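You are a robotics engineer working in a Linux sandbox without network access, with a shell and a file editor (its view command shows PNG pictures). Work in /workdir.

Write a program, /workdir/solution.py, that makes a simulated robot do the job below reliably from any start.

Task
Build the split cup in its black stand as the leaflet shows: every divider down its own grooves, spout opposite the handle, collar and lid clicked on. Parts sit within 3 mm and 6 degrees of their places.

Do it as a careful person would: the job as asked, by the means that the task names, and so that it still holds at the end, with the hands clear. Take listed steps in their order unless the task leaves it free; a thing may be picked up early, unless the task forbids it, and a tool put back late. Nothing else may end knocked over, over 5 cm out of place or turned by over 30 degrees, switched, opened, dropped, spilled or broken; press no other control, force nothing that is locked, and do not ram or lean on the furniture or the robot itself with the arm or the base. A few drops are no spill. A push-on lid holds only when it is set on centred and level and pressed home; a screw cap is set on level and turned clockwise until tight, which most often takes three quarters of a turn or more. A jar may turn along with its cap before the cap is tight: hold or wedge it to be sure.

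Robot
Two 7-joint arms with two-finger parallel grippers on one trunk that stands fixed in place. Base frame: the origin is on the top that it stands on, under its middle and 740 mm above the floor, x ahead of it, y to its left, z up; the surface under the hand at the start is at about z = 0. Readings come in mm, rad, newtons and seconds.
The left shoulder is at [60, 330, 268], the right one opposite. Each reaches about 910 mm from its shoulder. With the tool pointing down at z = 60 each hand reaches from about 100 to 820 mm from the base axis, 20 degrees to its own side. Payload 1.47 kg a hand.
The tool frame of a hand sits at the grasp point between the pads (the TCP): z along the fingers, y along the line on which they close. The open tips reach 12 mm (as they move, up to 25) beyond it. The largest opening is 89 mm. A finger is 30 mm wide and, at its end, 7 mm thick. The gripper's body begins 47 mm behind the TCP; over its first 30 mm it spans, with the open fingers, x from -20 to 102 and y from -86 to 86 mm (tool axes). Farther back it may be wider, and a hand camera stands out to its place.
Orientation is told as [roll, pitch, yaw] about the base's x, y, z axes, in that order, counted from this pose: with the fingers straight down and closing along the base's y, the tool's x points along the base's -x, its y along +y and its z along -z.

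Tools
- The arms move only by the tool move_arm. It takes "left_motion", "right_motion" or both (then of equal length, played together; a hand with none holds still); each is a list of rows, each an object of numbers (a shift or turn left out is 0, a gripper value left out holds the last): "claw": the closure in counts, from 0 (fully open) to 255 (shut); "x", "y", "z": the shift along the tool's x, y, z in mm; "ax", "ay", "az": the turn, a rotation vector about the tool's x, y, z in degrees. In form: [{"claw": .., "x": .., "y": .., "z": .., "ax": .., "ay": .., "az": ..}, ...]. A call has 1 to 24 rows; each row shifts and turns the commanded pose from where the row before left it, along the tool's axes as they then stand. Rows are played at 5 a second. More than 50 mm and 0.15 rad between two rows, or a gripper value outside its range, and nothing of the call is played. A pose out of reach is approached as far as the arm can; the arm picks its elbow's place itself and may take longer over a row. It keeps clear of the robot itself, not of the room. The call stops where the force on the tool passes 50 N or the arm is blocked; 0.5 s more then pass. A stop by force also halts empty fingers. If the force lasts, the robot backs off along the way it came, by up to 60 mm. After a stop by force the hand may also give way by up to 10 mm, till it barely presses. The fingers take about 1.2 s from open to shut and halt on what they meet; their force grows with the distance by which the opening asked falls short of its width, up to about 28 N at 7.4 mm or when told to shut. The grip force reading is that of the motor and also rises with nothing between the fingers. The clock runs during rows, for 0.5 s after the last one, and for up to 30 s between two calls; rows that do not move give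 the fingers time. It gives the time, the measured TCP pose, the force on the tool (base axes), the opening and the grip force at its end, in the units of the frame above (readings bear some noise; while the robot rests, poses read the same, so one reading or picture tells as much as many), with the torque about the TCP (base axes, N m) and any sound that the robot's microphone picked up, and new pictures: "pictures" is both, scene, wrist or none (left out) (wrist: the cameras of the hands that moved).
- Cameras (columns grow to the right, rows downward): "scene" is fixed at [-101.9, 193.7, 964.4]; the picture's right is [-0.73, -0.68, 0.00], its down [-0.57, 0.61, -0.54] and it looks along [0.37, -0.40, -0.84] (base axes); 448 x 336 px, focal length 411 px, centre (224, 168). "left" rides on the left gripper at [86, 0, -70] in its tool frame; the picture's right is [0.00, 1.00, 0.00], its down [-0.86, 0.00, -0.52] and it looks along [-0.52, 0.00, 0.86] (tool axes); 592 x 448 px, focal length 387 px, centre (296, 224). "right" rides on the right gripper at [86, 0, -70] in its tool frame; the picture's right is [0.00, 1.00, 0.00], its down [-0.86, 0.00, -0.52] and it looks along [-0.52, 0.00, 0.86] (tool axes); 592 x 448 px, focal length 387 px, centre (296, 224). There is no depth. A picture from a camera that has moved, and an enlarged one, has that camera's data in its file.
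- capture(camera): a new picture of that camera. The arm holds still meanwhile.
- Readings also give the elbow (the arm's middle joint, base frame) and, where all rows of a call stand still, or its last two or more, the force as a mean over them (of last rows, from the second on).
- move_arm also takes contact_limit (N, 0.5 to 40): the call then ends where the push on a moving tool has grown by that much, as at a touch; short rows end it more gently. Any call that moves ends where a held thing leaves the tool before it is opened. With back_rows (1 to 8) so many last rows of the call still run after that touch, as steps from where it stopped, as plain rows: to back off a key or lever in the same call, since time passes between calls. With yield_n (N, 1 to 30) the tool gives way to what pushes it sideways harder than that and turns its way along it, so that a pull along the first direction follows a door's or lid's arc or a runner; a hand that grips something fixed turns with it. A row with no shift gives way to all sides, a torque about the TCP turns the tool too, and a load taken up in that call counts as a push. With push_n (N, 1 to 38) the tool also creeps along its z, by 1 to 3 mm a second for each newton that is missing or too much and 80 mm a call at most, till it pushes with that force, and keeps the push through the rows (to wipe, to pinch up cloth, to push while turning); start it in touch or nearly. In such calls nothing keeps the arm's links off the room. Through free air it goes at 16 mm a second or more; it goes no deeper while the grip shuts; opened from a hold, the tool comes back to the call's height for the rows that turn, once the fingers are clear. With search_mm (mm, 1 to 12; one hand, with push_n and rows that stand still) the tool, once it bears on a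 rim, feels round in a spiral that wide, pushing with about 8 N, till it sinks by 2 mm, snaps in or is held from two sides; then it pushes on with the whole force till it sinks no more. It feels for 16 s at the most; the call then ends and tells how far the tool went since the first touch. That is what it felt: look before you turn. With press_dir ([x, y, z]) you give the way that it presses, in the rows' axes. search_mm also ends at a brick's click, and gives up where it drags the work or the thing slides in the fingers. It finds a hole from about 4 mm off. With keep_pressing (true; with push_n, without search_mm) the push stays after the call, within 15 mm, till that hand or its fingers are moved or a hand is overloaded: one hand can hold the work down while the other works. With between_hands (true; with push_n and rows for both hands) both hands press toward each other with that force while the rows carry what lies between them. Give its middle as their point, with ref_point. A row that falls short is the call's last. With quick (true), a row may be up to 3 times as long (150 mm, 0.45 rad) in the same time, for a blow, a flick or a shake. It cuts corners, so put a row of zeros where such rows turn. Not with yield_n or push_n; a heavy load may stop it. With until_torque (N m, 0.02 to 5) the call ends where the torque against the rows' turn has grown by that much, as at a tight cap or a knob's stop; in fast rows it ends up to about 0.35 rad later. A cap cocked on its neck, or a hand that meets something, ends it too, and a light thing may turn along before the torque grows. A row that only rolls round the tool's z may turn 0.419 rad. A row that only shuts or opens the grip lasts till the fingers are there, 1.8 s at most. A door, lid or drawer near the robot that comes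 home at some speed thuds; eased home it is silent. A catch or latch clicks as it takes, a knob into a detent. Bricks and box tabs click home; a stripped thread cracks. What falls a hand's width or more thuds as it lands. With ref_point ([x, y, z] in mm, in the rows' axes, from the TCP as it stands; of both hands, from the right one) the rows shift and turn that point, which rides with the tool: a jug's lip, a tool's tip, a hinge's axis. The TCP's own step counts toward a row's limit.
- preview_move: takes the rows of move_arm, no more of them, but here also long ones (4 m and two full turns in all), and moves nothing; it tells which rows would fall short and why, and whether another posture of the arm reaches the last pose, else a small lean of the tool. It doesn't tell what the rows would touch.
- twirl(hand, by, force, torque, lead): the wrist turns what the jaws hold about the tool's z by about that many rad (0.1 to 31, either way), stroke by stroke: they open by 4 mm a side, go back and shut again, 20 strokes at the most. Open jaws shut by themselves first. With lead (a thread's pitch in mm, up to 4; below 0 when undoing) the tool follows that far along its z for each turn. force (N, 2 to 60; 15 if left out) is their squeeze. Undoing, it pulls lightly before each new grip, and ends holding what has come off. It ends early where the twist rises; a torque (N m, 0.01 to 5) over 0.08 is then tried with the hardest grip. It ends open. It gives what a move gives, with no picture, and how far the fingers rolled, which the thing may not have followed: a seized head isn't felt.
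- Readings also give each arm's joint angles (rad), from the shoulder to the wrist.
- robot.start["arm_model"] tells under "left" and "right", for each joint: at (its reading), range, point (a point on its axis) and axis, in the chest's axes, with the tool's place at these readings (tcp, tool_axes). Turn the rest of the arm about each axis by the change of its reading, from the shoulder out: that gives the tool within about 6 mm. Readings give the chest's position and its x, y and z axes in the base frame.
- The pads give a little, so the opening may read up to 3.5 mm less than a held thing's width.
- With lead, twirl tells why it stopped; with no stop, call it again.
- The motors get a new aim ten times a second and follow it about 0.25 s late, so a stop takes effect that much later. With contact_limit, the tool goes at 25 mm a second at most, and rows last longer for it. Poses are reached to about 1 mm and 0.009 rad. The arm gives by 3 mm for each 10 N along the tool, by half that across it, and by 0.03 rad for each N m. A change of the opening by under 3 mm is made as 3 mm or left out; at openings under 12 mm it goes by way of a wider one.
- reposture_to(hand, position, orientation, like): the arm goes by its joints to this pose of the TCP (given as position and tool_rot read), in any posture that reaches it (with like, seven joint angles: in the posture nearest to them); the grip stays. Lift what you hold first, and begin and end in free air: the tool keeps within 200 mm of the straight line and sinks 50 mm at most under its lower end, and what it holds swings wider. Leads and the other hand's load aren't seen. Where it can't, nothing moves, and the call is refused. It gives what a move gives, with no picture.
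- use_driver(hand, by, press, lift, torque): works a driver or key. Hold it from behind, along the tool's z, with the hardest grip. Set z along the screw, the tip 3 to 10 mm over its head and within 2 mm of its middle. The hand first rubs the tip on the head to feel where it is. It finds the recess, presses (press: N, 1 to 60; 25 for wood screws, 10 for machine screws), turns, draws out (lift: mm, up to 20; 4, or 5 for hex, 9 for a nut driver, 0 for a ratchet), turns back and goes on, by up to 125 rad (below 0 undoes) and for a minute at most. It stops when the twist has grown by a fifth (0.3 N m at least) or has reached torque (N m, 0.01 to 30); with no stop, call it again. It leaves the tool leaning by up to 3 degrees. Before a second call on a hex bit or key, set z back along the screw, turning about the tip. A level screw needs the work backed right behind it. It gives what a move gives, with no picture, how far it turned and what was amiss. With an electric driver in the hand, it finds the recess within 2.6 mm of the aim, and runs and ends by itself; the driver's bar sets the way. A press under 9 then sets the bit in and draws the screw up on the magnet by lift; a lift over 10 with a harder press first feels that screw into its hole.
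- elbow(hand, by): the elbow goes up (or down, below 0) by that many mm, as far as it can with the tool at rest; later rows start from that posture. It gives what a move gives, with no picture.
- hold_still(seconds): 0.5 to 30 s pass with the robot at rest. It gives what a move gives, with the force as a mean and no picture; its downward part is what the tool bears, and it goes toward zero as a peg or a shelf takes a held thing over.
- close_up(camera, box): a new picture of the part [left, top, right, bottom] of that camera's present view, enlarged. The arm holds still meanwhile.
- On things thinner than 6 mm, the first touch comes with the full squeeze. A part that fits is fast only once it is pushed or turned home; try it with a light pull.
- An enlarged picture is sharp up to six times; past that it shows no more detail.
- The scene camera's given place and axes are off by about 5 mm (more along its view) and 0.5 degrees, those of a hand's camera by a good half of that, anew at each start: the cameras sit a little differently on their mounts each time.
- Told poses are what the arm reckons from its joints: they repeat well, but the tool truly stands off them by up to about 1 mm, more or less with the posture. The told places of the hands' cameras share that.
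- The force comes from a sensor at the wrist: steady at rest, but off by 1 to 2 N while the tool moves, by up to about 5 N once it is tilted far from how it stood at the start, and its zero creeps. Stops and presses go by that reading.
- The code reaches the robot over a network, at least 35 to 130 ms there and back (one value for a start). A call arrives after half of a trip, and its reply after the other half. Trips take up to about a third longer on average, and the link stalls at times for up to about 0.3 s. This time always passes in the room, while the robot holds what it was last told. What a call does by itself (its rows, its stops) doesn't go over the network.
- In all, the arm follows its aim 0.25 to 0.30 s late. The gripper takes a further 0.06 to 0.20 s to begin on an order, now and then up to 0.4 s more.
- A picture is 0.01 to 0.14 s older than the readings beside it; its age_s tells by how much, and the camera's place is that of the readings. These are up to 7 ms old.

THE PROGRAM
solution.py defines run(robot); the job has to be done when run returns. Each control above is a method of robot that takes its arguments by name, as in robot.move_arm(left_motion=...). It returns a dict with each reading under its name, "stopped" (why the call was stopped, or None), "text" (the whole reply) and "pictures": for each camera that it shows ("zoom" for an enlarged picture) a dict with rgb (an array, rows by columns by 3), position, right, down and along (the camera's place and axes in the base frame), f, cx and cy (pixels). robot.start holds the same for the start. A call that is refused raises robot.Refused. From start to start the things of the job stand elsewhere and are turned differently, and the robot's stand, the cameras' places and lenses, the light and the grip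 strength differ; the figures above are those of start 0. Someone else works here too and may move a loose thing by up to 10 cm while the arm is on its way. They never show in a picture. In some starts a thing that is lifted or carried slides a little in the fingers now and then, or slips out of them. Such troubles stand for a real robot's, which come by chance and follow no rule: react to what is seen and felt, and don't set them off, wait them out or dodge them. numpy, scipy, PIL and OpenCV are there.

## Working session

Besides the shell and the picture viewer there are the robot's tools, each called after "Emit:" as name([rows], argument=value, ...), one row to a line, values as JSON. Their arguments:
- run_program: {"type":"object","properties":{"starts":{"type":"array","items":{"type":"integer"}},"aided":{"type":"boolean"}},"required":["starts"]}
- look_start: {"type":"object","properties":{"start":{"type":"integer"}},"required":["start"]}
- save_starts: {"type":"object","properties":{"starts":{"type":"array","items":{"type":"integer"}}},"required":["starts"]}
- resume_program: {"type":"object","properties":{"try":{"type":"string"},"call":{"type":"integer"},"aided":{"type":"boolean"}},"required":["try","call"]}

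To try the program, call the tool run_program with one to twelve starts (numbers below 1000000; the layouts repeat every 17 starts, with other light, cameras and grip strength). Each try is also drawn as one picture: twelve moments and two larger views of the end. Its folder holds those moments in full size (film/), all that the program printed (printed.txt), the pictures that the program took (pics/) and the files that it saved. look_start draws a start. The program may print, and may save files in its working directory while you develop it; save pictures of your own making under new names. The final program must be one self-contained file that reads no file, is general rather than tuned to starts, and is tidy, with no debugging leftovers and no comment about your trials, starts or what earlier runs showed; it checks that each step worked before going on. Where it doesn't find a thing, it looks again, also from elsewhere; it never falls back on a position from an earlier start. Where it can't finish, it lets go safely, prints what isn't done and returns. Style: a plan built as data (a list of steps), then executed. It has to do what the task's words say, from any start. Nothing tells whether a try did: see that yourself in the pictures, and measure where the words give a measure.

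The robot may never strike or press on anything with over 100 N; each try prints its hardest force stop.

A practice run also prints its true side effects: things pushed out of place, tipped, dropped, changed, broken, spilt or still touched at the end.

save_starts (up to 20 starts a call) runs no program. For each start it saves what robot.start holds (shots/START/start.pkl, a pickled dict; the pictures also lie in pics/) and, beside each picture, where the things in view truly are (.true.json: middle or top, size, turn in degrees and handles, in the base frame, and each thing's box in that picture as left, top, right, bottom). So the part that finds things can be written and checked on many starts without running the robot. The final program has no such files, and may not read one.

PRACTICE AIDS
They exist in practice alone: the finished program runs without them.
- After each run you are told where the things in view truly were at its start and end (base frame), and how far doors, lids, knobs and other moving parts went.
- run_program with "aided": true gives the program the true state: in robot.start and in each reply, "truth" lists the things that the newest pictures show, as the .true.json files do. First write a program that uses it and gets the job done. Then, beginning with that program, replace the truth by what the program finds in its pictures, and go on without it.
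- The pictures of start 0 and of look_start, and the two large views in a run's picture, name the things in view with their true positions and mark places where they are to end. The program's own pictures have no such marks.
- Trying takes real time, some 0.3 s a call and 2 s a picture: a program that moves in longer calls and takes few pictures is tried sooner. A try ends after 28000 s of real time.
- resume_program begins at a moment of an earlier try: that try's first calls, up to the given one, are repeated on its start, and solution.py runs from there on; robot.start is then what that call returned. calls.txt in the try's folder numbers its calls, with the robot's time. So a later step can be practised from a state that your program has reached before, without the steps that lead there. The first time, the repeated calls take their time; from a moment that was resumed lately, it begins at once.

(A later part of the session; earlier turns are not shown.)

View /tmp/sc0.png

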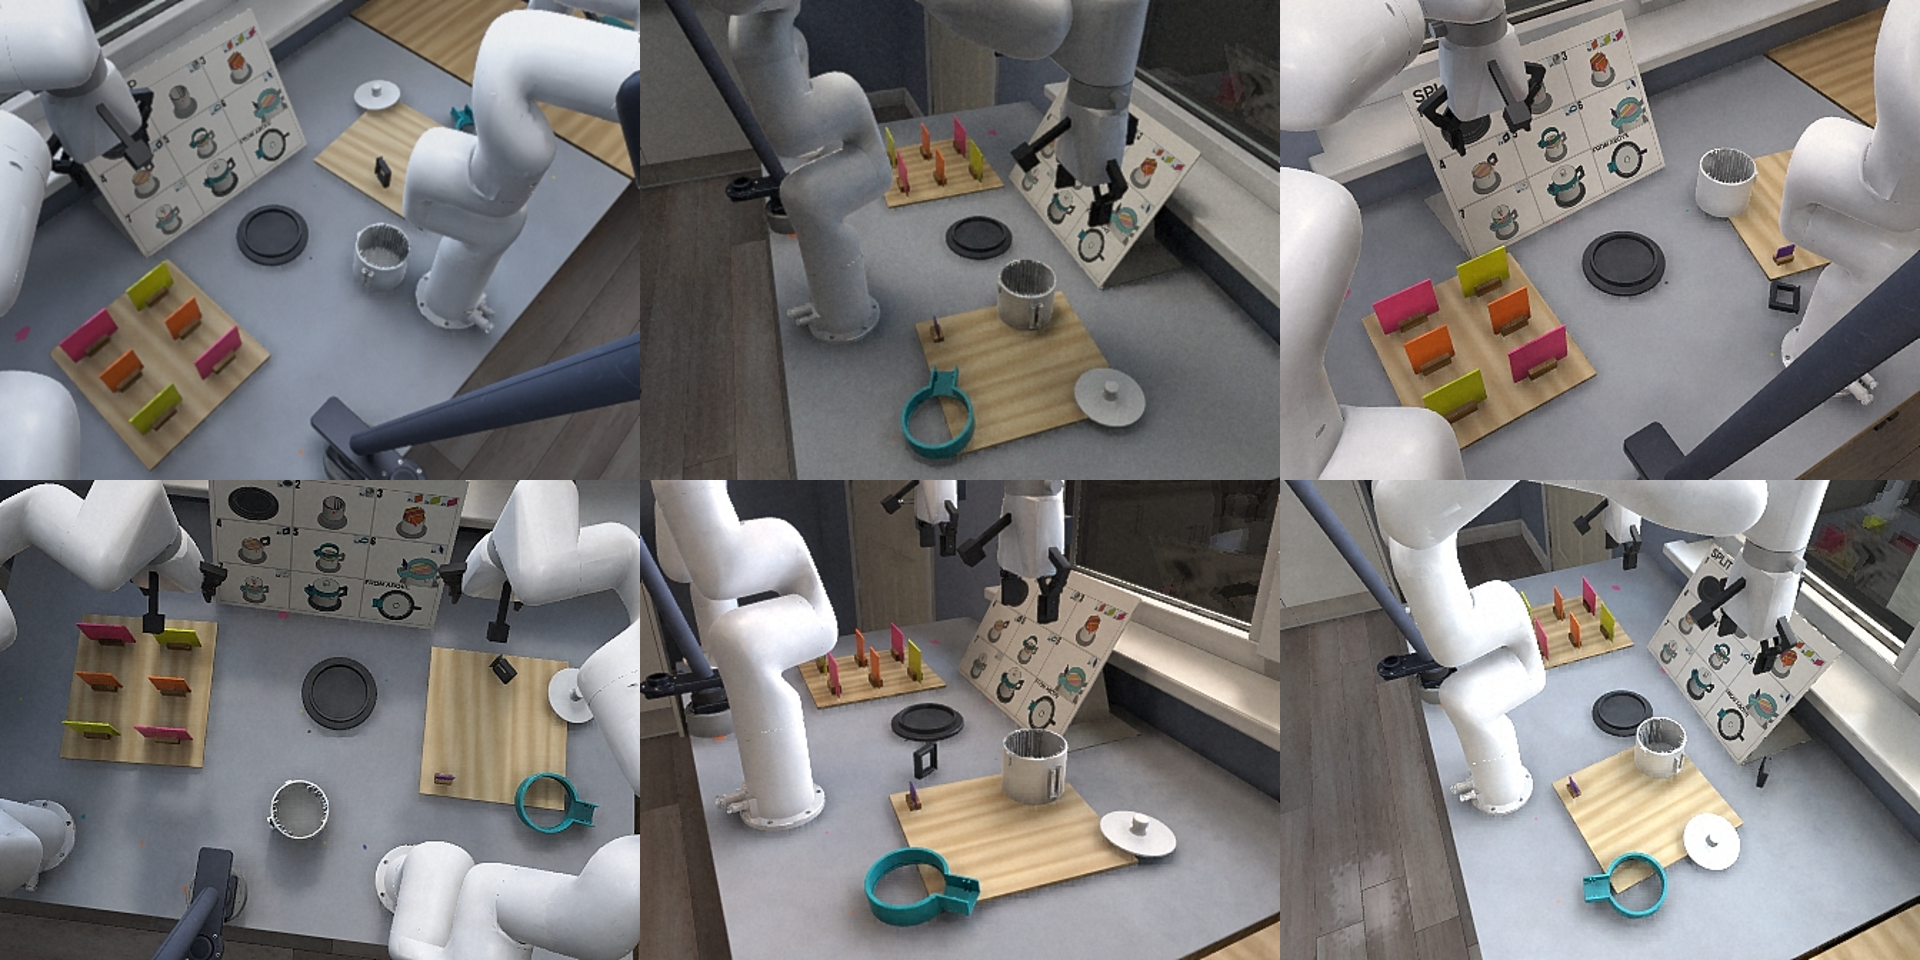

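```bash
cd /workdir && cat > /tmp/tab.py <<'E'
import json,pickle,sys
for s in map(int,sys.argv[1:]):
    t=json.load(open(f'shots/{s}/pics/000_scene.true.json'))['things']
    d=pickle.load(open(f'shots/{s}/start.pkl','rb'))
    print('==',s,d['left_position'],d['right_position'],d['pictures']['scene']['position'],d['pictures']['scene']['f'], d['left_joint angles'], d['right_joint angles'])
    for x in t:
        if 'size' not in x: print('  ??',x); continue
        if x['name']=='cup divider': continue
        print('  ',x['name'],x['centre'],x['yaw'],x['tilt'],x['foot_top_z'])
E
python3 /tmp/tab.py 12 13 14 15 16
```

```text
== 12 [530.7, 37.2, 257.2] [408.8, -493.3, 325.3] [ -78.  -943.4  791.5] 391.0 [0.075, 0.312, 0.567, 1.613, -0.175, 1.267, -2.468] [-1.045, -0.372, 0.503, 2.082, 0.18, 1.393, 2.536]
   cup stand [360.0, -168.0, 11.0] 121.0 0 [0.0, 22.0]
   split cup [408.0, -367.0, 46.0] 61.0 8 [-4.0, 96.0]
   cup handle [408.0, -723.0, 25.0] 122.0 0 [0.0, 50.0]
   spout comb [248.0, -430.0, 26.0] 0.0 0 [9.0, 43.0]
   spout collar [252.0, -620.0, 24.0] 107.0 0 [9.0, 38.0]
   cup lid [450.0, -553.0, 25.0] -134.0 0 [9.0, 41.0]
   split cup leaflet [627.0, -178.0, 133.0] -89.0 0 [0.0, 265.0]
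   parts board [353.0, 104.0, 14.0] -88.0 0 [0.0, 27.0]
   parts board [358.0, -520.0, 11.0] -90.0 0 [0.0, 21.0]
  ?? {'name': 'second window handle', 'centre': [779.0, -543.0, 537.0], 'handles': [[771.0, -544.0, 498.0]], 'moves': 'turns', 'axis': [-1.0, 0.0, 0.0], 'pivot': [813.0, -544.0, 578.0], 'now': 0.0, 'shut_open': [0.0, 90.0], 'box': [433, 0, 447, 18]}
== 13 [508.6, 12.0, 309.3] [401.7, -479.9, 284.7] [-117.1 -970.7  772. ] 410.7 [0.269, 0.269, 0.415, 1.494, -0.108, 1.403, -2.452] [-1.056, -0.424, 0.543, 2.227, 0.218, 1.292, 2.522]
   cup stand [344.0, -161.0, 11.0] -38.0 0 [0.0, 22.0]
   split cup [392.0, -378.0, 46.0] -6.0 8 [-1.0, 93.0]
   cup handle [291.0, -330.0, 25.0] 162.0 0 [0.0, 50.0]
   spout comb [217.0, -438.0, 26.0] -1.0 0 [9.0, 43.0]
   spout collar [225.0, -555.0, 24.0] -97.0 0 [9.0, 38.0]
   cup lid [383.0, -675.0, 23.0] -116.0 9 [-4.0, 50.0]
   parts board [325.0, -530.0, 11.0] -91.0 0 [0.0, 21.0]
   parts board [342.0, 96.0, 14.0] -91.0 0 [0.0, 27.0]
   split cup leaflet [614.0, -253.0, 133.0] -86.0 0 [0.0, 265.0]
== 14 [462.4, -19.6, 280.4] [432.3, -465.8, 265.0] [-126.5 -978.   797.6] 365.2 [0.579, 0.19, 0.152, 1.658, -0.03, 1.295, -2.405] [-1.213, -0.384, 0.754, 2.204, 0.274, 1.236, 2.553]
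   cup stand [370.0, -214.0, 11.0] -7.0 0 [0.0, 22.0]
   split cup [389.0, -451.0, 49.0] -151.0 0 [9.0, 89.0]
   cup handle [352.0, -338.0, 25.0] -98.0 0 [0.0, 50.0]
   spout comb [224.0, -436.0, 26.0] -14.0 0 [9.0, 43.0]
   spout collar [158.0, -639.0, 19.0] 43.0 8 [-6.0, 44.0]
   cup lid [391.0, -724.0, 23.0] -93.0 9 [-2.0, 48.0]
   split cup leaflet [615.0, -170.0, 133.0] -93.0 0 [0.0, 265.0]
   parts board [308.0, -551.0, 11.0] -104.0 0 [0.0, 21.0]
   parts board [358.0, 100.0, 14.0] -90.0 0 [0.0, 27.0]
  ?? {'name': 'second window handle', 'centre': [779.0, -543.0, 537.0], 'handles': [[771.0, -544.0, 498.0]], 'moves': 'turns', 'axis': [-1.0, 0.0, 0.0], 'pivot': [813.0, -544.0, 578.0], 'now': 0.0, 'shut_open': [0.0, 90.0], 'box': [439, 0, 448, 26]}
== 15 [390.6, -30.3, 328.1] [192.9, -708.1, 323.0] [  -27.8 -1172.    361.3] 423.7 [0.66, 0.031, 0.173, 1.717, -0.005, 1.391, -2.309] [-1.199, -0.267, -0.03, 2.046, -0.009, 1.361, 1.915]
   cup stand [357.0, -208.0, 11.0] -25.0 0 [0.0, 22.0]
   split cup [376.0, -456.0, 49.0] -50.0 0 [9.0, 89.0]
   cup handle [324.0, -335.0, 25.0] 34.0 0 [0.0, 50.0]
   spout comb [221.0, -446.0, 26.0] 5.0 0 [9.0, 43.0]
   spout collar [231.0, -549.0, 24.0] 101.0 0 [9.0, 38.0]
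   cup lid [430.0, -622.0, 25.0] 61.0 0 [9.0, 41.0]
   parts board [340.0, 96.0, 14.0] -90.0 0 [0.0, 27.0]
   split cup leaflet [618.0, -216.0, 133.0] -92.0 0 [0.0, 265.0]
   parts board [338.0, -527.0, 11.0] -85.0 0 [0.0, 21.0]
== 16 [462.6, -10.4, 250.1] [432.1, -469.0, 323.0] [  22.5  -40.3 1093.8] 431.4 [0.499, 0.183, 0.222, 1.756, -0.044, 1.206, -2.409] [-1.049, -0.344, 0.581, 2.053, 0.188, 1.382, 2.611]
   cup stand [349.0, -170.0, 11.0] -10.0 0 [0.0, 22.0]
   split cup [392.0, -343.0, 47.0] -28.0 9 [-2.0, 97.0]
   spout comb [236.0, -384.0, 26.0] -5.0 0 [9.0, 43.0]
   spout collar [241.0, -504.0, 24.0] 44.0 0 [9.0, 38.0]
   cup lid [479.0, -511.0, 25.0] 11.0 12 [-4.0, 53.0]
   parts board [358.0, 100.0, 14.0] -90.0 0 [0.0, 27.0]
   split cup leaflet [627.0, -215.0, 133.0] -92.0 0 [0.0, 265.0]
   parts board [337.0, -483.0, 11.0] -95.0 0 [0.0, 21.0]
```

View /tmp/sc1.png

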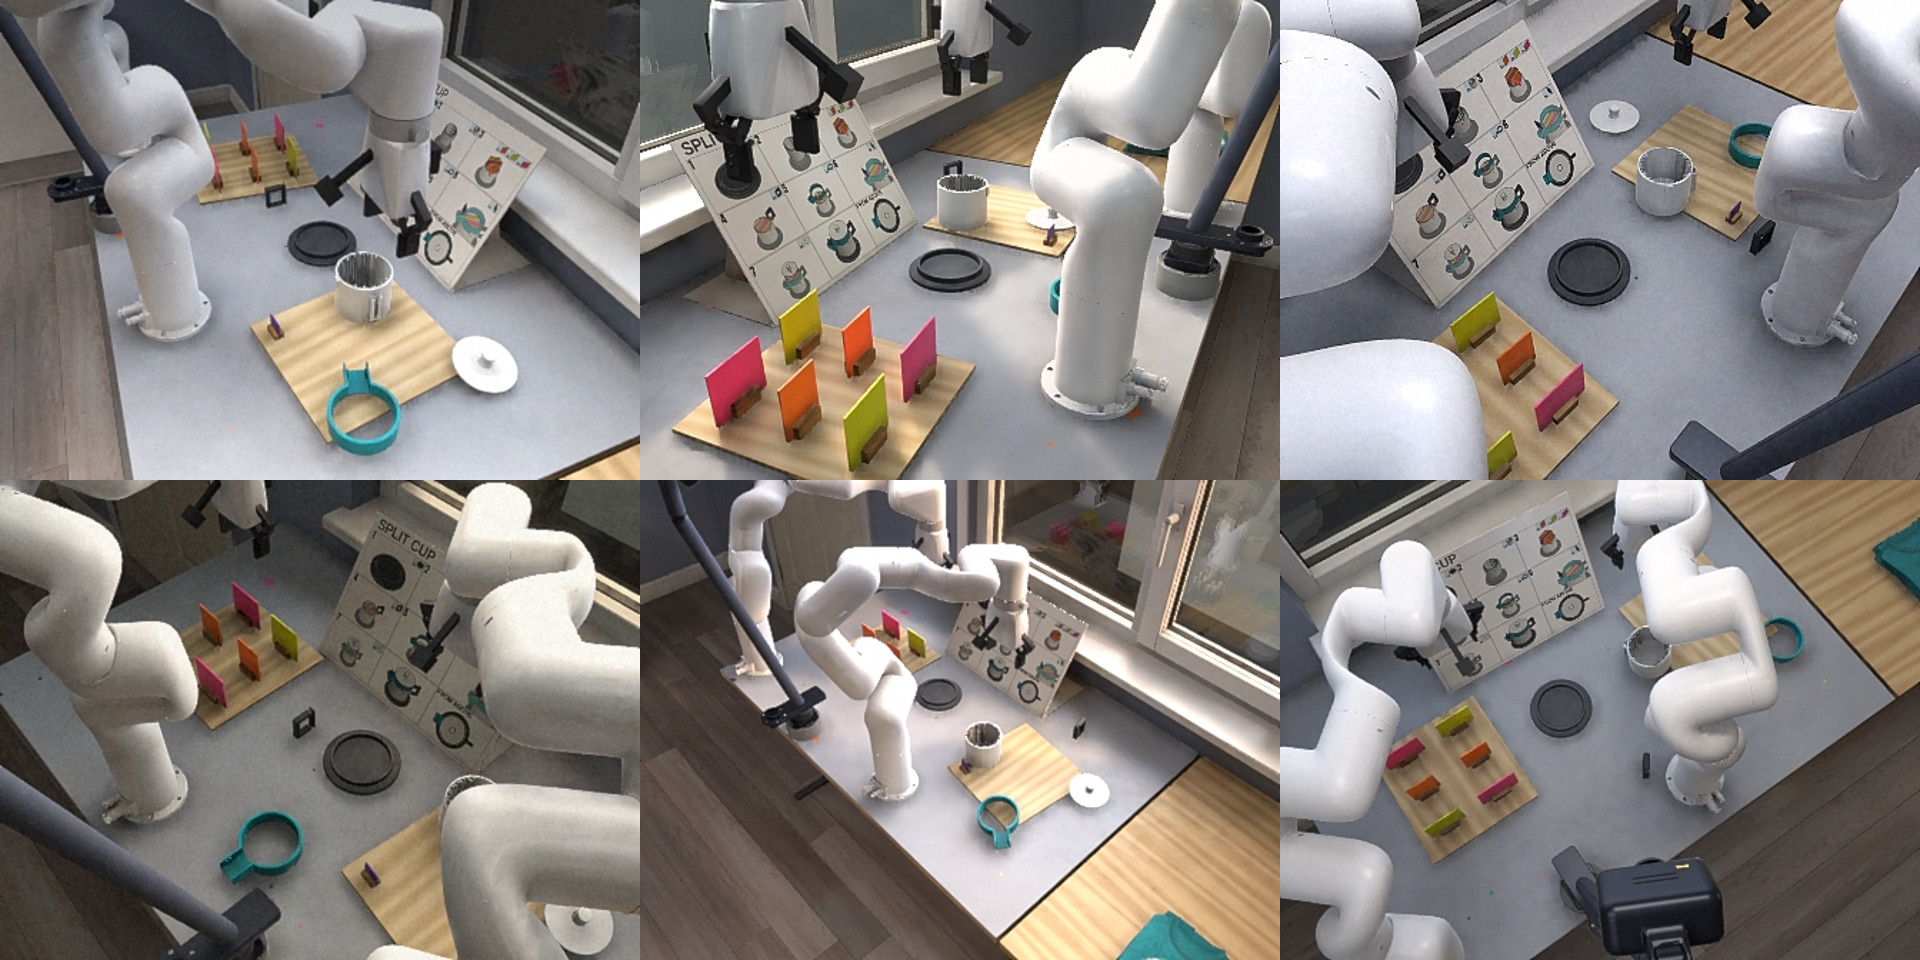

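View /tmp/sc2.png

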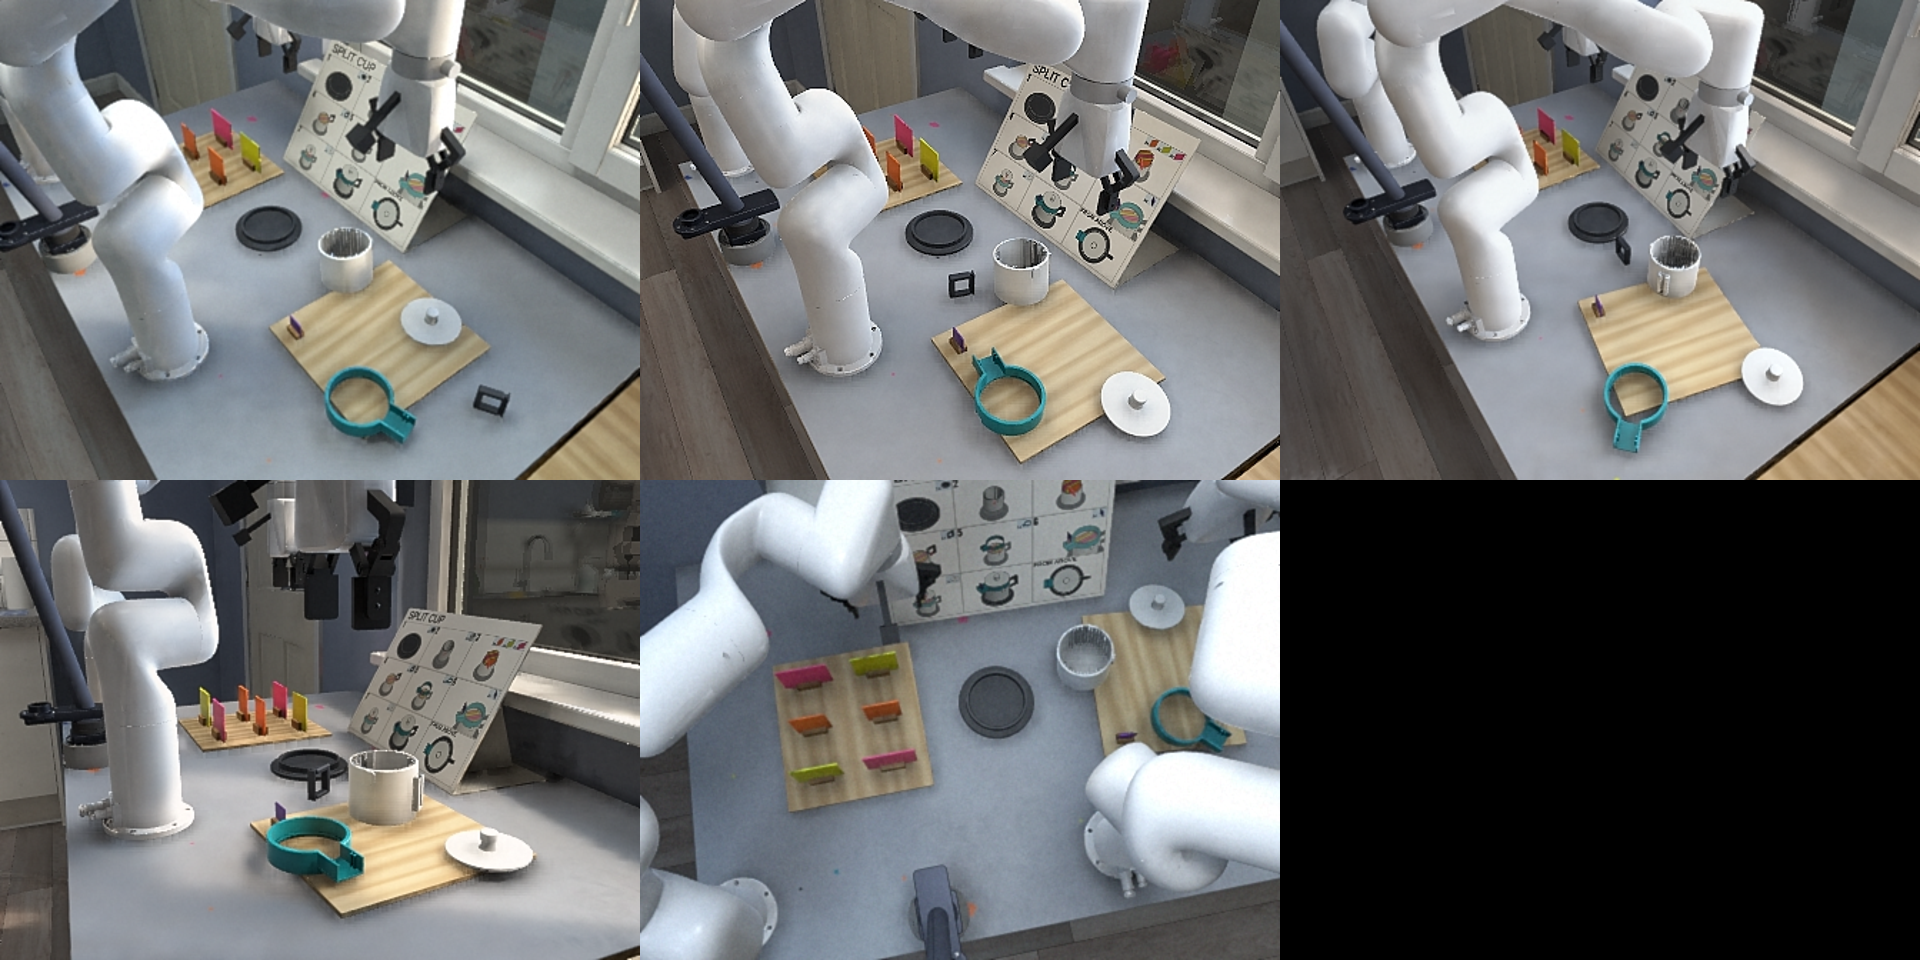

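Emit:
look_start(start=15)

```text
time_s: 0.0
left_position: [390.6, -30.3, 328.1]
left_tool_rot: [-0.002, -0.002, 0.0]
left_force: [0.0, 0.0, 0.0]
left_wrist_torque: [0.0, 0.0, 0.0]
left_width: 88.8
left_finger_force: 0.1
left_joint angles: [0.66, 0.031, 0.173, 1.717, -0.005, 1.391, -2.309]
left_elbow: [101.9, 286.0, 559.1]
right_position: [192.9, -708.1, 323.0]
right_tool_rot: [-0.002, 0.0, 0.0]
right_force: [0.0, 0.0, 0.0]
right_wrist_torque: [0.0, 0.0, 0.0]
right_width: 88.8
right_finger_force: 0.1
right_joint angles: [-1.199, -0.267, -0.03, 2.046, -0.009, 1.361, 1.915]
right_elbow: [49.0, -306.0, 565.0]
chest position: [-0.1, -0.0, 268.1]
chest axes: [[1.0, 0.0004, 0.0], [-0.0004, 1.0, 0.0], [0.0, 0.0, 1.0]]
pictures: runs/002_start15/pics/000_scene.png, runs/002_start15/pics/000_right.png, runs/002_start15/pics/000_left.png
```

```bash
mkdir -p /workdir/dev && cd /workdir && cat > dev/base.py <<'E'
import math, pickle, time
import numpy as np, cv2
from scipy.spatial.transform import Rotation as Rot

R0 = np.diag([-1.0, 1.0, -1.0])
def rz(a): return Rot.from_euler('z', a, degrees=True).as_matrix()
def ry(a): return Rot.from_euler('y', a, degrees=True).as_matrix()
def rx(a): return Rot.from_euler('x', a, degrees=True).as_matrix()
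def down(yaw=0, pitch=0): return rz(yaw) @ ry(pitch) @ R0
CAM = np.array([86., 0, -70]); CAMDIR = np.array([-0.5176, 0, 0.8556])

class Arm:
    def __init__(s, robot, side):
        s.robot, s.side = robot, side
        s.note(robot.start); s.sync()
    def note(s, r):
        s.r = r
        s.p = np.array(r[s.side + '_position'], float)
        s.R = Rot.from_euler('xyz', r[s.side + '_tool_rot']).as_matrix() @ R0
        s.f = np.array(r[s.side + '_force']); s.w = r[s.side + '_width']
    def sync(s): s.cp, s.cR = s.p.copy(), s.R.copy()
    def rows(s, p, R, step=45, ang=0.14):
        p = np.array(p, float)
        rv = Rot.from_matrix(s.cR.T @ R).as_rotvec()
        n = max(1, math.ceil(np.linalg.norm(p - s.cp) / step), math.ceil(np.linalg.norm(rv) / ang))
        out = []; Rk = s.cR
        for k in range(n):
            d = Rk.T @ (p - s.cp) / n; a = np.degrees(rv / n)
            out.append(dict(x=d[0], y=d[1], z=d[2], ax=a[0], ay=a[1], az=a[2]))
            Rk = Rk @ Rot.from_rotvec(rv / n).as_matrix()
        return [{k: float(v) for k, v in r.items()} for r in out]
    def call(s, rows, **kw):
        r = s.robot.move_arm(**{s.side + '_motion': rows}, **kw); s.note(r); return r
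    def go(s, p=None, R=None, step=45, ang=0.14, claw=None, **kw):
        s.sync()
        p = s.cp if p is None else np.array(p, float); R = s.cR if R is None else R
        rows = s.rows(p, R, step, ang)
        if claw is not None: rows[0]['claw'] = claw
        for i in range(0, len(rows), 24):
            r = s.call(rows[i:i + 24], **kw)
            if r['stopped']: break
        print(s.side, 'go', np.round(p, 1), 'err', np.round(s.p - p, 2), np.round(np.degrees(Rot.from_matrix(s.R @ R.T).as_rotvec()), 2), 'f', s.f, 'w', s.w, 'stop', r['stopped'], 't', r['time_s'], r[s.side+'_joint angles'])
        return r
    def view(s, target, dist, yaw, pitch=0):
        R = down(yaw, pitch)
        return s.go(np.array(target, float) - R @ CAMDIR * dist - R @ CAM, R)
    def claw(s, c):
        r = s.call([dict(claw=c)]); print('claw', c, s.w, r[s.side + '_finger_force'], s.f); return r

def keep(name, r):
    for k, p in r['pictures'].items():
        pickle.dump(dict(p, truth=r.get('truth'), read={a: b for a, b in r.items() if a not in ('pictures', 'truth')}), open(name + '.pkl', 'wb'))
        cv2.imwrite(name + '.png', p['rgb'][:, :, ::-1])
E
cat > dev/e1.py <<'E'
def run(robot):
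    L, Rr = Arm(robot, 'left'), Arm(robot, 'right')
    print(robot.start.get('truth'))
    L.go([330, 250, 330], down(0))
    Rr.go([350, -500, 330], down(0))
    r = Rr.view([618, -216, 133], 380, 0, -25)
    print(r['text'])
    r = robot.capture(camera='right'); keep('leaf', r); print(r['text'])
    for i in range(3):
        for j in range(3):
            r = robot.close_up(camera='right', box=[70 + 145 * j, 60 + 100 * i, 70 + 145 * j + 165, 60 + 100 * i + 125]); keep(f'leaf{i}{j}', r)
    print(r['text'], {k: (v if k != 'rgb' else v.shape) for k, v in r['pictures']['zoom'].items()})
    Rr.go([350, -400, 300], down(0))
    for n, t in dict(cup=[376, -456, 80], handle=[324, -335, 25], comb=[221, -446, 26], collar=[231, -549, 24], lid=[430, -622, 25], stand=[357, -208, 11]).items():
        Rr.view(t, 260, 0 if n not in ('comb','collar') else -30, 31.2)
        keep(n + '_top', robot.capture(camera='right'))
        keep(n + '_topz', robot.close_up(camera='right', box=[296 - 148, 224 - 112, 296 + 148, 224 + 112]))
        Rr.view(t, 280, 0 if n not in ('comb','collar') else -60, 0)
        keep(n + '_sidez', robot.close_up(camera='right', box=[296 - 148, 224 - 112, 296 + 148, 224 + 112]))
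E
cat dev/base.py dev/e1.py > solution.py
```

```text
(no output)
```

```bash
cd /workdir && ls . dev runs && wc solution.py
```

```text
.:
dev
pics
runs
shots
solution.py
start0

dev:
base.py
e1.py

runs:
002_start15
  72  518 3932 solution.py
```

View /workdir/runs/002_start15/pics/000_scene.png

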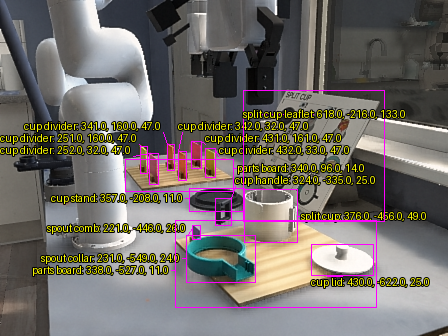

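Emit:
run_program(starts=[15], aided=true)

```text
start 15: the program ran to its end; ended at 39 s after 44 calls; force stops 0; side effects: none; picture: runs/003_start15/film.png
truly, at the start (base frame, mm): cup stand middle [357.0, -208.0, 11.0], turned -25.0 degrees; split cup middle [376.0, -456.0, 49.0], turned -50.0 degrees; cup divider middle [431.0, 161.0, 47.0], turned -90.0 degrees; cup divider middle [252.0, 32.0, 47.0], turned -90.0 degrees; cup divider middle [251.0, 160.0, 47.0], turned -90.0 degrees; cup divider middle [432.0, 33.0, 47.0], turned -90.0 degrees; cup divider middle [342.0, 32.0, 47.0], turned -90.0 degrees; cup divider middle [341.0, 160.0, 47.0], turned -90.0 degrees; cup handle middle [324.0, -335.0, 25.0], turned 34.0 degrees; spout comb middle [221.0, -446.0, 26.0], turned 5.0 degrees; spout collar middle [231.0, -549.0, 24.0], turned 101.0 degrees; cup lid middle [430.0, -622.0, 25.0], turned 61.0 degrees; parts board middle [340.0, 96.0, 14.0], turned -90.0 degrees; split cup leaflet middle [618.0, -216.0, 133.0], turned -92.0 degrees; parts board middle [338.0, -527.0, 11.0], turned -85.0 degrees
truly, at the end (base frame, mm): cup stand middle [357.0, -208.0, 11.0], turned -25.0 degrees; split cup middle [376.0, -456.0, 49.0], turned -50.0 degrees; cup divider middle [431.0, 161.0, 47.0], turned -90.0 degrees; cup divider middle [252.0, 32.0, 47.0], turned -90.0 degrees; cup divider middle [251.0, 160.0, 47.0], turned -90.0 degrees; cup divider middle [432.0, 33.0, 47.0], turned -90.0 degrees; cup divider middle [342.0, 32.0, 47.0], turned -90.0 degrees; cup divider middle [341.0, 160.0, 47.0], turned -90.0 degrees; cup handle middle [324.0, -335.0, 25.0], turned 34.0 degrees; spout comb middle [221.0, -446.0,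 26.0], turned 5.0 degrees; spout collar middle [231.0, -549.0, 24.0], turned 101.0 degrees; cup lid middle [430.0, -622.0, 25.0], turned 61.0 degrees; split cup leaflet middle [618.0, -216.0, 133.0], turned -92.0 degrees; parts board middle [340.0, 96.0, 14.0], turned -90.0 degrees; parts board middle [338.0, -527.0, 11.0], turned -85.0 degrees
]]
taken
3.58 times; it has an f, cx and cy of its own {'position': array([ 302.2, -215.9,  344. ]), 'right': array([ 3.e-03,  1.e+00, -4.e-04]), 'down': array([ 0.5596, -0.0014,  0.8288]), 'along': array([ 0.8287, -0.0028, -0.5596]), 'f': 1386.0, 'cx': -229.1, 'cy': -129.0, 'age_s': 0.046, 'rgb': (448, 592, 3)}
right go [ 350. -400.  300.] err [ 0.3 -1.6 -0.4] [ 0.4  -0.11  0.29] f [-0.1 -0.1  0. ] w 88.8 stop None t 10.3 [-0.892, -0.717, 0.466, 2.375, 0.311, 1.436, 2.564]
right go [ 413.4 -456.   235.6] err [0.17 0.9  0.23] [-0.34 -0.09  0.21] f [ 0.7 -0.2 -1.2] w 88.8 stop None t 12.6 [-1.004, 0.166, 0.808, 1.866, -0.216, 1.702, 3.0]
right go [ 317.1 -456.   249.6] err [ 0.73 -0.1   0.13] [-0.11  0.11 -0.29] f [0.1 0.  0. ] w 88.8 stop None t 15.1 [-1.004, -0.738, 0.438, 2.543, 0.298, 1.3, 2.395]
right go [ 361.4 -335.   180.6] err [-0.53 -0.1   0.53] [ 0.2   0.03 -0.  ] f [ 0.8 -0.2 -1. ] w 88.8 stop None t 17.6 [-1.093, -0.099, 1.056, 2.225, 0.058, 1.51, 3.058]
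right go [ 265.1 -335.   194.6] err [0.43 0.3  0.03] [0.11 0.   0.  ] f [ 0.3 -0.1  0. ] w 88.8 stop None t 20.1 [-0.681, -1.168, 0.532, 2.85, 0.492, 1.424, 2.609]
right go [ 253.4 -464.7  181.6] err [ 0.19  0.71 -0.17] [-0.19 -0.32 -0.08] f [ 0.4 -0.3 -0.6] w 88.8 stop None t 22.8 [-1.257, -0.347, 0.637, 2.452, 0.113, 1.508, 2.925]
right go [ 191.5 -395.   195.6] err [ 20.66 -23.23  -4.07] [7.34 7.53 9.62] f [ 0.1 -0.2 -0.2] w 88.8 stop None t 25.5 [-1.192, -1.07, 0.518, 2.806, 0.4, 1.539, 3.0]
right go [ 263.4 -567.7  179.6] err [ 0.89 -0.09 -0.57] [ 0.2  -0.15  0.23] f [ 0.2 -0.3 -0.8] w 88.8 stop None t 27.2 [-1.724, -0.04, 0.949, 2.206, -0.099, 1.487, 2.911]
right go [ 201.5 -498.   193.6] err [0.26 0.47 0.23] [-0.23  0.06  0.01] f [ 0.2 -0.2  0. ] w 88.8 stop None t 29.3 [-1.496, -1.084, 0.531, 2.829, 0.473, 1.354, 2.854]
right go [ 467.4 -622.   180.6] err [-0.53 -0.9  -1.17] [ 0.    0.2  -0.11] f [ 0.8 -0.2 -1.1] w 88.8 stop None t 32.4 [-0.934, 0.634, 0.614, 1.407, -0.52, 1.747, 2.875]
right go [ 371.1 -622.   194.6] err [ 0.13  0.   -0.27] [0.11 0.11 0.11] f [ 0.2 -0.1  0. ] w 88.8 stop None t 34.0 [-1.398, -0.124, 0.627, 2.251, 0.087, 0.995, 2.318]
right go [ 394.4 -208.   166.6] err [-0.33  1.    0.63] [-0.25 -0.09 -0.14] f [ 0.8 -0.3 -1. ] w 88.8 stop None t 36.8 [-1.625, -0.543, 1.719, 2.035, 0.51, 1.637, 2.979]
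right go [ 298.1 -208.   180.6] err [-0.07 -1.4   0.13] [ 0.4  -0.17  0.12] f [ 0.  -0.2  0. ] w 88.8 stop None t 38.6 [-0.602, -1.141, 0.888, 2.707, 0.801, 1.433, 2.873]
```

```bash
cd /workdir && ls runs/003_start15 runs/003_start15/*/ | head -100; cut -c1-400 runs/003_start15/printed.txt | head -40
```

```text
runs/003_start15:
calls.txt
collar_sidez.pkl
collar_sidez.png
collar_top.pkl
collar_top.png
collar_topz.pkl
collar_topz.png
comb_sidez.pkl
comb_sidez.png
comb_top.pkl
comb_top.png
comb_topz.pkl
comb_topz.png
cup_sidez.pkl
cup_sidez.png
cup_top.pkl
cup_top.png
cup_topz.pkl
cup_topz.png
film
film.png
handle_sidez.pkl
handle_sidez.png
handle_top.pkl
handle_top.png
handle_topz.pkl
handle_topz.png
leaf.pkl
leaf.png
leaf00.pkl
leaf00.png
leaf01.pkl
leaf01.png
leaf02.pkl
leaf02.png
leaf10.pkl
leaf10.png
leaf11.pkl
leaf11.png
leaf12.pkl
leaf12.png
leaf20.pkl
leaf20.png
leaf21.pkl
leaf21.png
leaf22.pkl
leaf22.png
lid_sidez.pkl
lid_sidez.png
lid_top.pkl
lid_top.png
lid_topz.pkl
lid_topz.png
pics
printed.txt
solution.py
stand_sidez.pkl
stand_sidez.png
stand_top.pkl
stand_top.png
stand_topz.pkl
stand_topz.png

runs/003_start15/film/:
00_0s.png
01_6s.png
02_6s.png
03_13s.png
04_18s.png
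05_18s.png
06_23s.png
07_23s.png
08_29s.png
09_37s.png
10_37s.png
11_39s.png

runs/003_start15/pics/:
000_left.json
000_left.png
000_right.json
000_right.png
000_scene.json
000_scene.png
005_right.json
005_right.png
006_zoom.json
006_zoom.png
007_zoom.json
007_zoom.png
008_zoom.json
008_zoom.png
009_zoom.json
009_zoom.png
010_zoom.json
010_zoom.png
011_zoom.json
011_zoom.png
012_zoom.json
[{'name': 'cup stand', 'centre': [357.0, -208.0, 11.0], 'size': [140.0, 140.0, 22.0], 'yaw': -25.0, 'tilt': 0, 'foot_top_z': [0.0, 22.0]}, {'name': 'split cup', 'centre': [376.0, -456.0, 49.0], 'size': [106.0, 101.0, 80.0], 'yaw': -50.0, 'tilt': 0, 'foot_top_z': [9.0, 89.0]}, {'name': 'cup divider', 'centre': [431.0, 161.0, 47.0], 'size': [89.0, 3.0, 75.0], 'yaw': -90.0, 'tilt': 1, 'foot_top_z': [
left go [330. 250. 330.] err [-0.2 -0.2  1. ] [ 0.   -0.11  0.  ] f [ 0.  -0.2 -0.1] w 88.8 stop None t 2.8 [0.489, -0.686, -0.136, 2.332, -0.087, 1.491, -2.752]
right go [ 350. -500.  330.] err [-0.8 -0.8  0.2] [0. 0. 0.] f [-0.1 -0.2 -0.2] w 88.8 stop None t 5.5 [-0.979, -0.522, 0.339, 2.203, 0.168, 1.436, 2.436]
right go [ 409.9 -216.   317.4] err [-0.06  1.3  -0.25] [-0.1   0.13 -0.16] f [-0.4 -0.1  0.9] w 88.8 stop None t 7.6 [-0.658, -1.052, 0.735, 2.485, 0.726, 1.147, 2.887]
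time_s: 7.6
left_position: [329.7, 249.9, 330.9]
left_tool_rot: [0.0, -0.002, 0.0]
left_force: [0.1, -0.2, -0.2]
left_wrist_torque: [0.03, 0.01, 0.0]
left_width: 88.8
left_finger_force: 0.1
left_joint angles: [0.489, -0.686, -0.136, 2.332, -0.087, 1.491, -2.752]
left_elbow: [-64.9, 405.2, 528.1]
right_position: [409.8, -214.7, 317.2]
right_tool_rot: [-0.002, -0.434, -0.002]
right_force: [-0.4, -0.1, 0.9]
right_wrist_torque: [0.03, 0.01, 0.0]
right_width: 88.8
right_finger_force: 0.1
right_joint angles: [-0.658, -1.052, 0.735, 2.485, 0.726, 1.147, 2.887]
right_elbow: [-105.1, -159.1, 447.1]
right joints allow a turn about the tool's z of: [0.349, -6.283]
chest position: [-0.1, -0.0, 268.1]
chest axes: [[1.0, 0.0, 0.0], [0.0, 1.0, 0.0], [0.0, 0.0, 1.0]]
taken
3.58 times; it has an f, cx and cy of its own {'position': array([ 302.2, -215.9,  344. ]), 'right': array([ 3.e-03,  1.e+00, -4.e-04]), 'down': array([ 0.5596, -0.0014,  0.8288]), 'along': array([ 0.8287, -0.0028, -0.5596]), 'f': 1386.0, 'cx': -229.1, 'cy': -129.0, 'age_s': 0.046, 'rgb': (448, 592, 3)}
right go [ 350. -400.  300.] err [ 0.3 -1.6 -0.4] [ 0.4  -0.11  0.29] f [-0.1 -0.1  0. ] w 88.8 stop None t 10.3 [-0.892, -0.717, 0.466, 2.375, 0.311, 1.436, 2.564]
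right go [ 413.4 -456.   235.6] err [0.17 0.9  0.23] [-0.34 -0.09  0.21] f [ 0.7 -0.2 -1.2] w 88.8 stop None t 12.6 [-1.004, 0.166, 0.808, 1.866, -0.216, 1.702, 3.0]
right go [ 317.1 -456.   249.6] err [ 0.73 -0.1   0.13] [-0.11  0.11 -0.29] f [0.1 0.  0. ] w 88.8 stop None t 15.1 [-1.004, -0.738, 0.438, 2.543, 0.298, 1.3, 2.395]
right go [ 361.4 -335.   180.6] err [-0.53 -0.1   0.53] [ 0.2   0.03 -0.  ] f [ 0.8 -0.2 -1. ] w 88.8 stop None t 17.6 [-1.093, -0.099, 1.056, 2.225, 0.058, 1.51, 3.058]
right go [ 265.1 -335.   194.6] err [0.43 0.3  0.03] [0.11 0.   0.  ] f [ 0.3 -0.1  0. ] w 88.8 stop None t 20.1 [-0.681, -1.168, 0.532, 2.85, 0.492, 1.424, 2.609]
right go [ 253.4 -464.7  181.6] err [ 0.19  0.71 -0.17] [-0.19 -0.32 -0.08] f [ 0.4 -0.3 -0.6] w 88.8 stop None t 22.8 [-1.257, -0.347, 0.637, 2.452, 0.113, 1.508, 2.925]
right go [ 191.5 -395.   195.6] err [ 20.66 -23.23  -4.07] [7.34 7.53 9.62] f [ 0.1 -0.2 -0.2] w 88.8 stop None t 25.5 [-1.192, -1.07, 0.518, 2.806, 0.4, 1.539, 3.0]
right go [ 263.4 -567.7  179.6] err [ 0.89 -0.09 -0.57] [ 0.2  -0.15  0.23] f [ 0.2 -0.3 -0.8] w 88.8 stop None t 27.2 [-1.724, -0.04, 0.949, 2.206, -0.099, 1.487, 2.911]
right go [ 201.5 -498.   193.6] err [0.26 0.47 0.23] [-0.23  0.06  0.01] f [ 0.2 -0.2  0. ] w 88.8 stop None t 29.3 [-1.496, -1.084, 0.531, 2.829, 0.473, 1.354, 2.854]
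right go [ 467.4 -622.   180.6] err [-0.53 -0.9  -1.17] [ 0.    0.2  -0.11] f [ 0.8 -0.2 -1.1] w 88.8 stop None t 32.4 [-0.934, 0.634, 0.614, 1.407, -0.52, 1.747, 2.875]
right go [ 371.1 -622.   194.6] err [ 0.13  0.   -0.27] [0.11 0.11 0.11] f [ 0.2 -0.1  0. ] w 88.8 stop None t 34.0 [-1.398, -0.124, 0.627, 2.251, 0.087, 0.995, 2.318]
right go [ 394.4 -208.   166.6] err [-0.33  1.    0.63] [-0.25 -0.09 -0.14] f [ 0.8 -0.3 -1. ] w 88.8 stop None t 36.8 [-1.625, -0.543, 1.719, 2.035, 0.51, 1.637, 2.979]
right go [ 298.1 -208.   180.6] err [-0.07 -1.4   0.13] [ 0.4  -0.17  0.12] f [ 0.  -0.2  0. ] w 88.8 stop None t 38.6 [-0.602, -1.141, 0.888, 2.707, 0.801, 1.433, 2.873]
```

```bash
cd /workdir && cat > dev/mont.py <<'E'
import sys, cv2, numpy as np
def mont(out, files, cols, rot=False, scale=1.0):
    ims=[cv2.imread(f) if isinstance(f,str) else f for f in files]
    if rot: ims=[i[::-1,::-1] for i in ims]
    h=max(i.shape[0] for i in ims); w=max(i.shape[1] for i in ims)
    rows=(len(ims)+cols-1)//cols
    W=np.zeros((rows*h,cols*w,3),np.uint8)
    for k,i in enumerate(ims): W[k//cols*h:k//cols*h+i.shape[0],k%cols*w:k%cols*w+i.shape[1]]=i
    if scale!=1: W=cv2.resize(W,None,fx=scale,fy=scale,interpolation=cv2.INTER_AREA if scale<1 else cv2.INTER_CUBIC)
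    cv2.imwrite(out,W)
if __name__=='__main__':
    mont(sys.argv[1],sys.argv[5:],int(sys.argv[2]),sys.argv[3]=='r',float(sys.argv[4]))
E
cd runs/003_start15; python3 ../../dev/mont.py /tmp/a.png 3 r 1 leaf22.png leaf21.png leaf20.png leaf12.png leaf11.png leaf10.png leaf02.png leaf01.png leaf00.png; python3 ../../dev/mont.py /tmp/b.png 1 r 1.5 leaf.png
```

```text
(no output)
```

View /tmp/a.png

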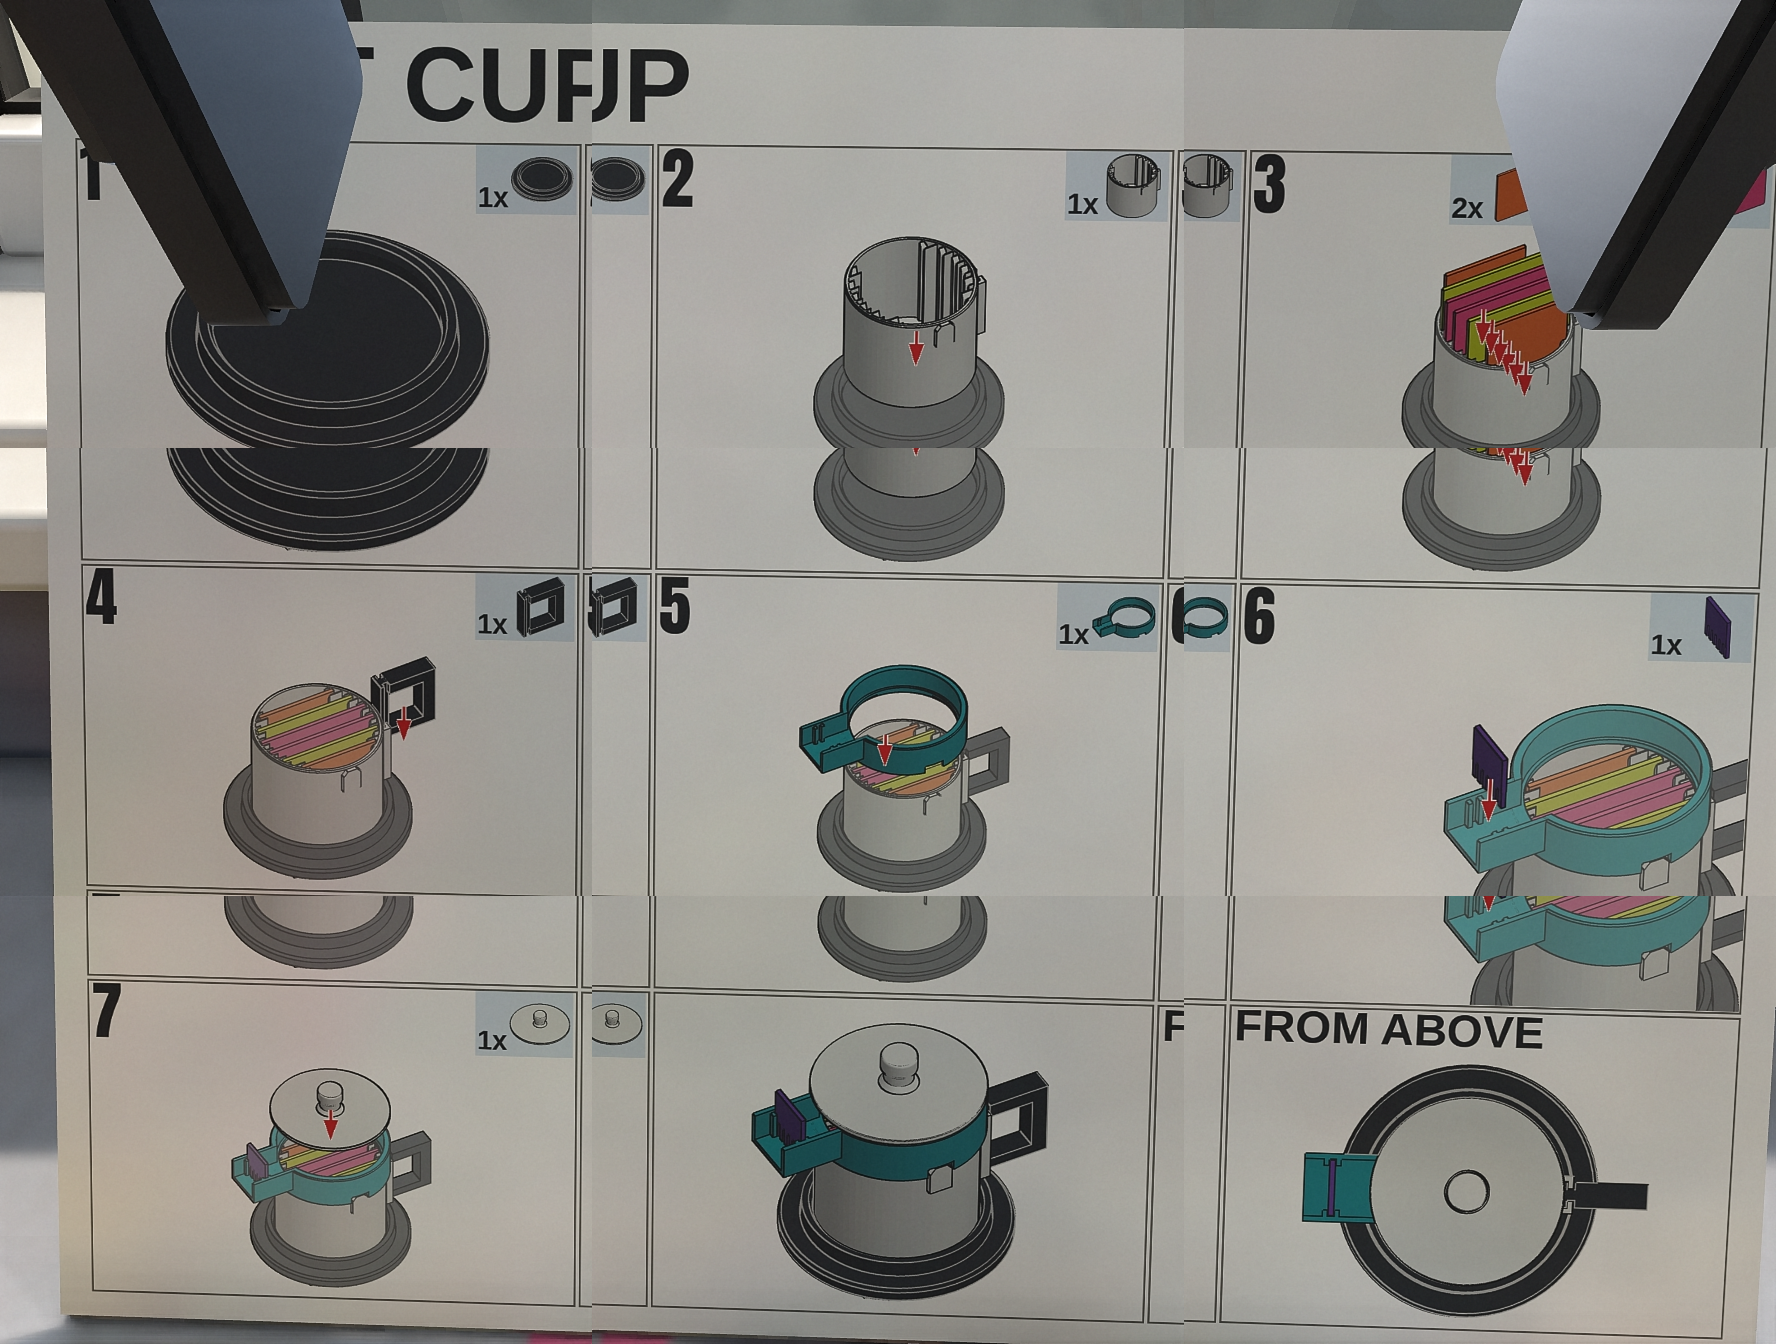

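View /tmp/b.png

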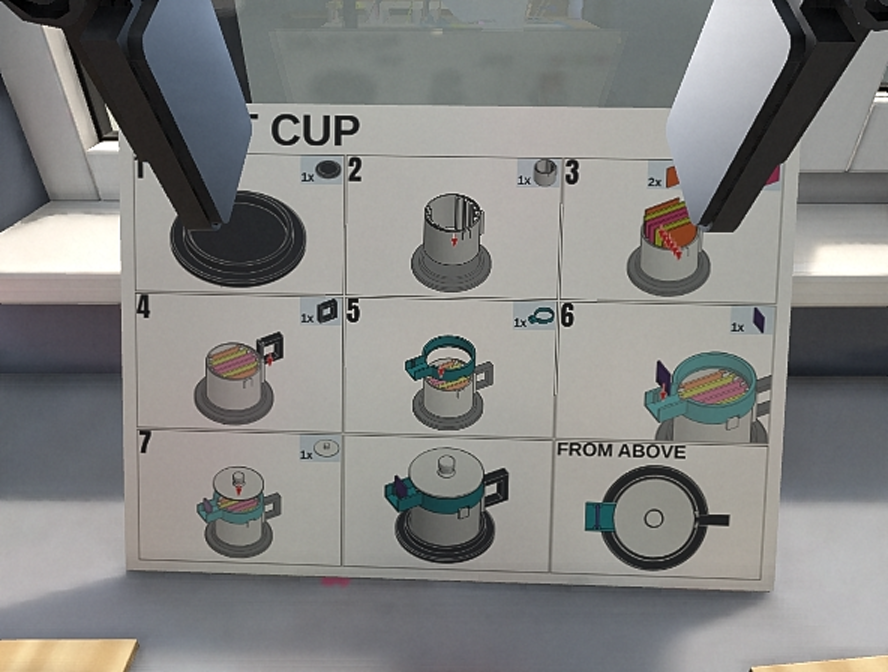

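```bash
cd /workdir/runs/003_start15; python3 ../../dev/mont.py /tmp/a.png 3 r 1 cup_topz.png handle_topz.png collar_topz.png cup_sidez.png handle_sidez.png collar_sidez.png;  python3 ../../dev/mont.py /tmp/b.png 3 r 1 comb_topz.png lid_topz.png stand_topz.png comb_sidez.png lid_sidez.png stand_sidez.png
```

```text
(no output)
```

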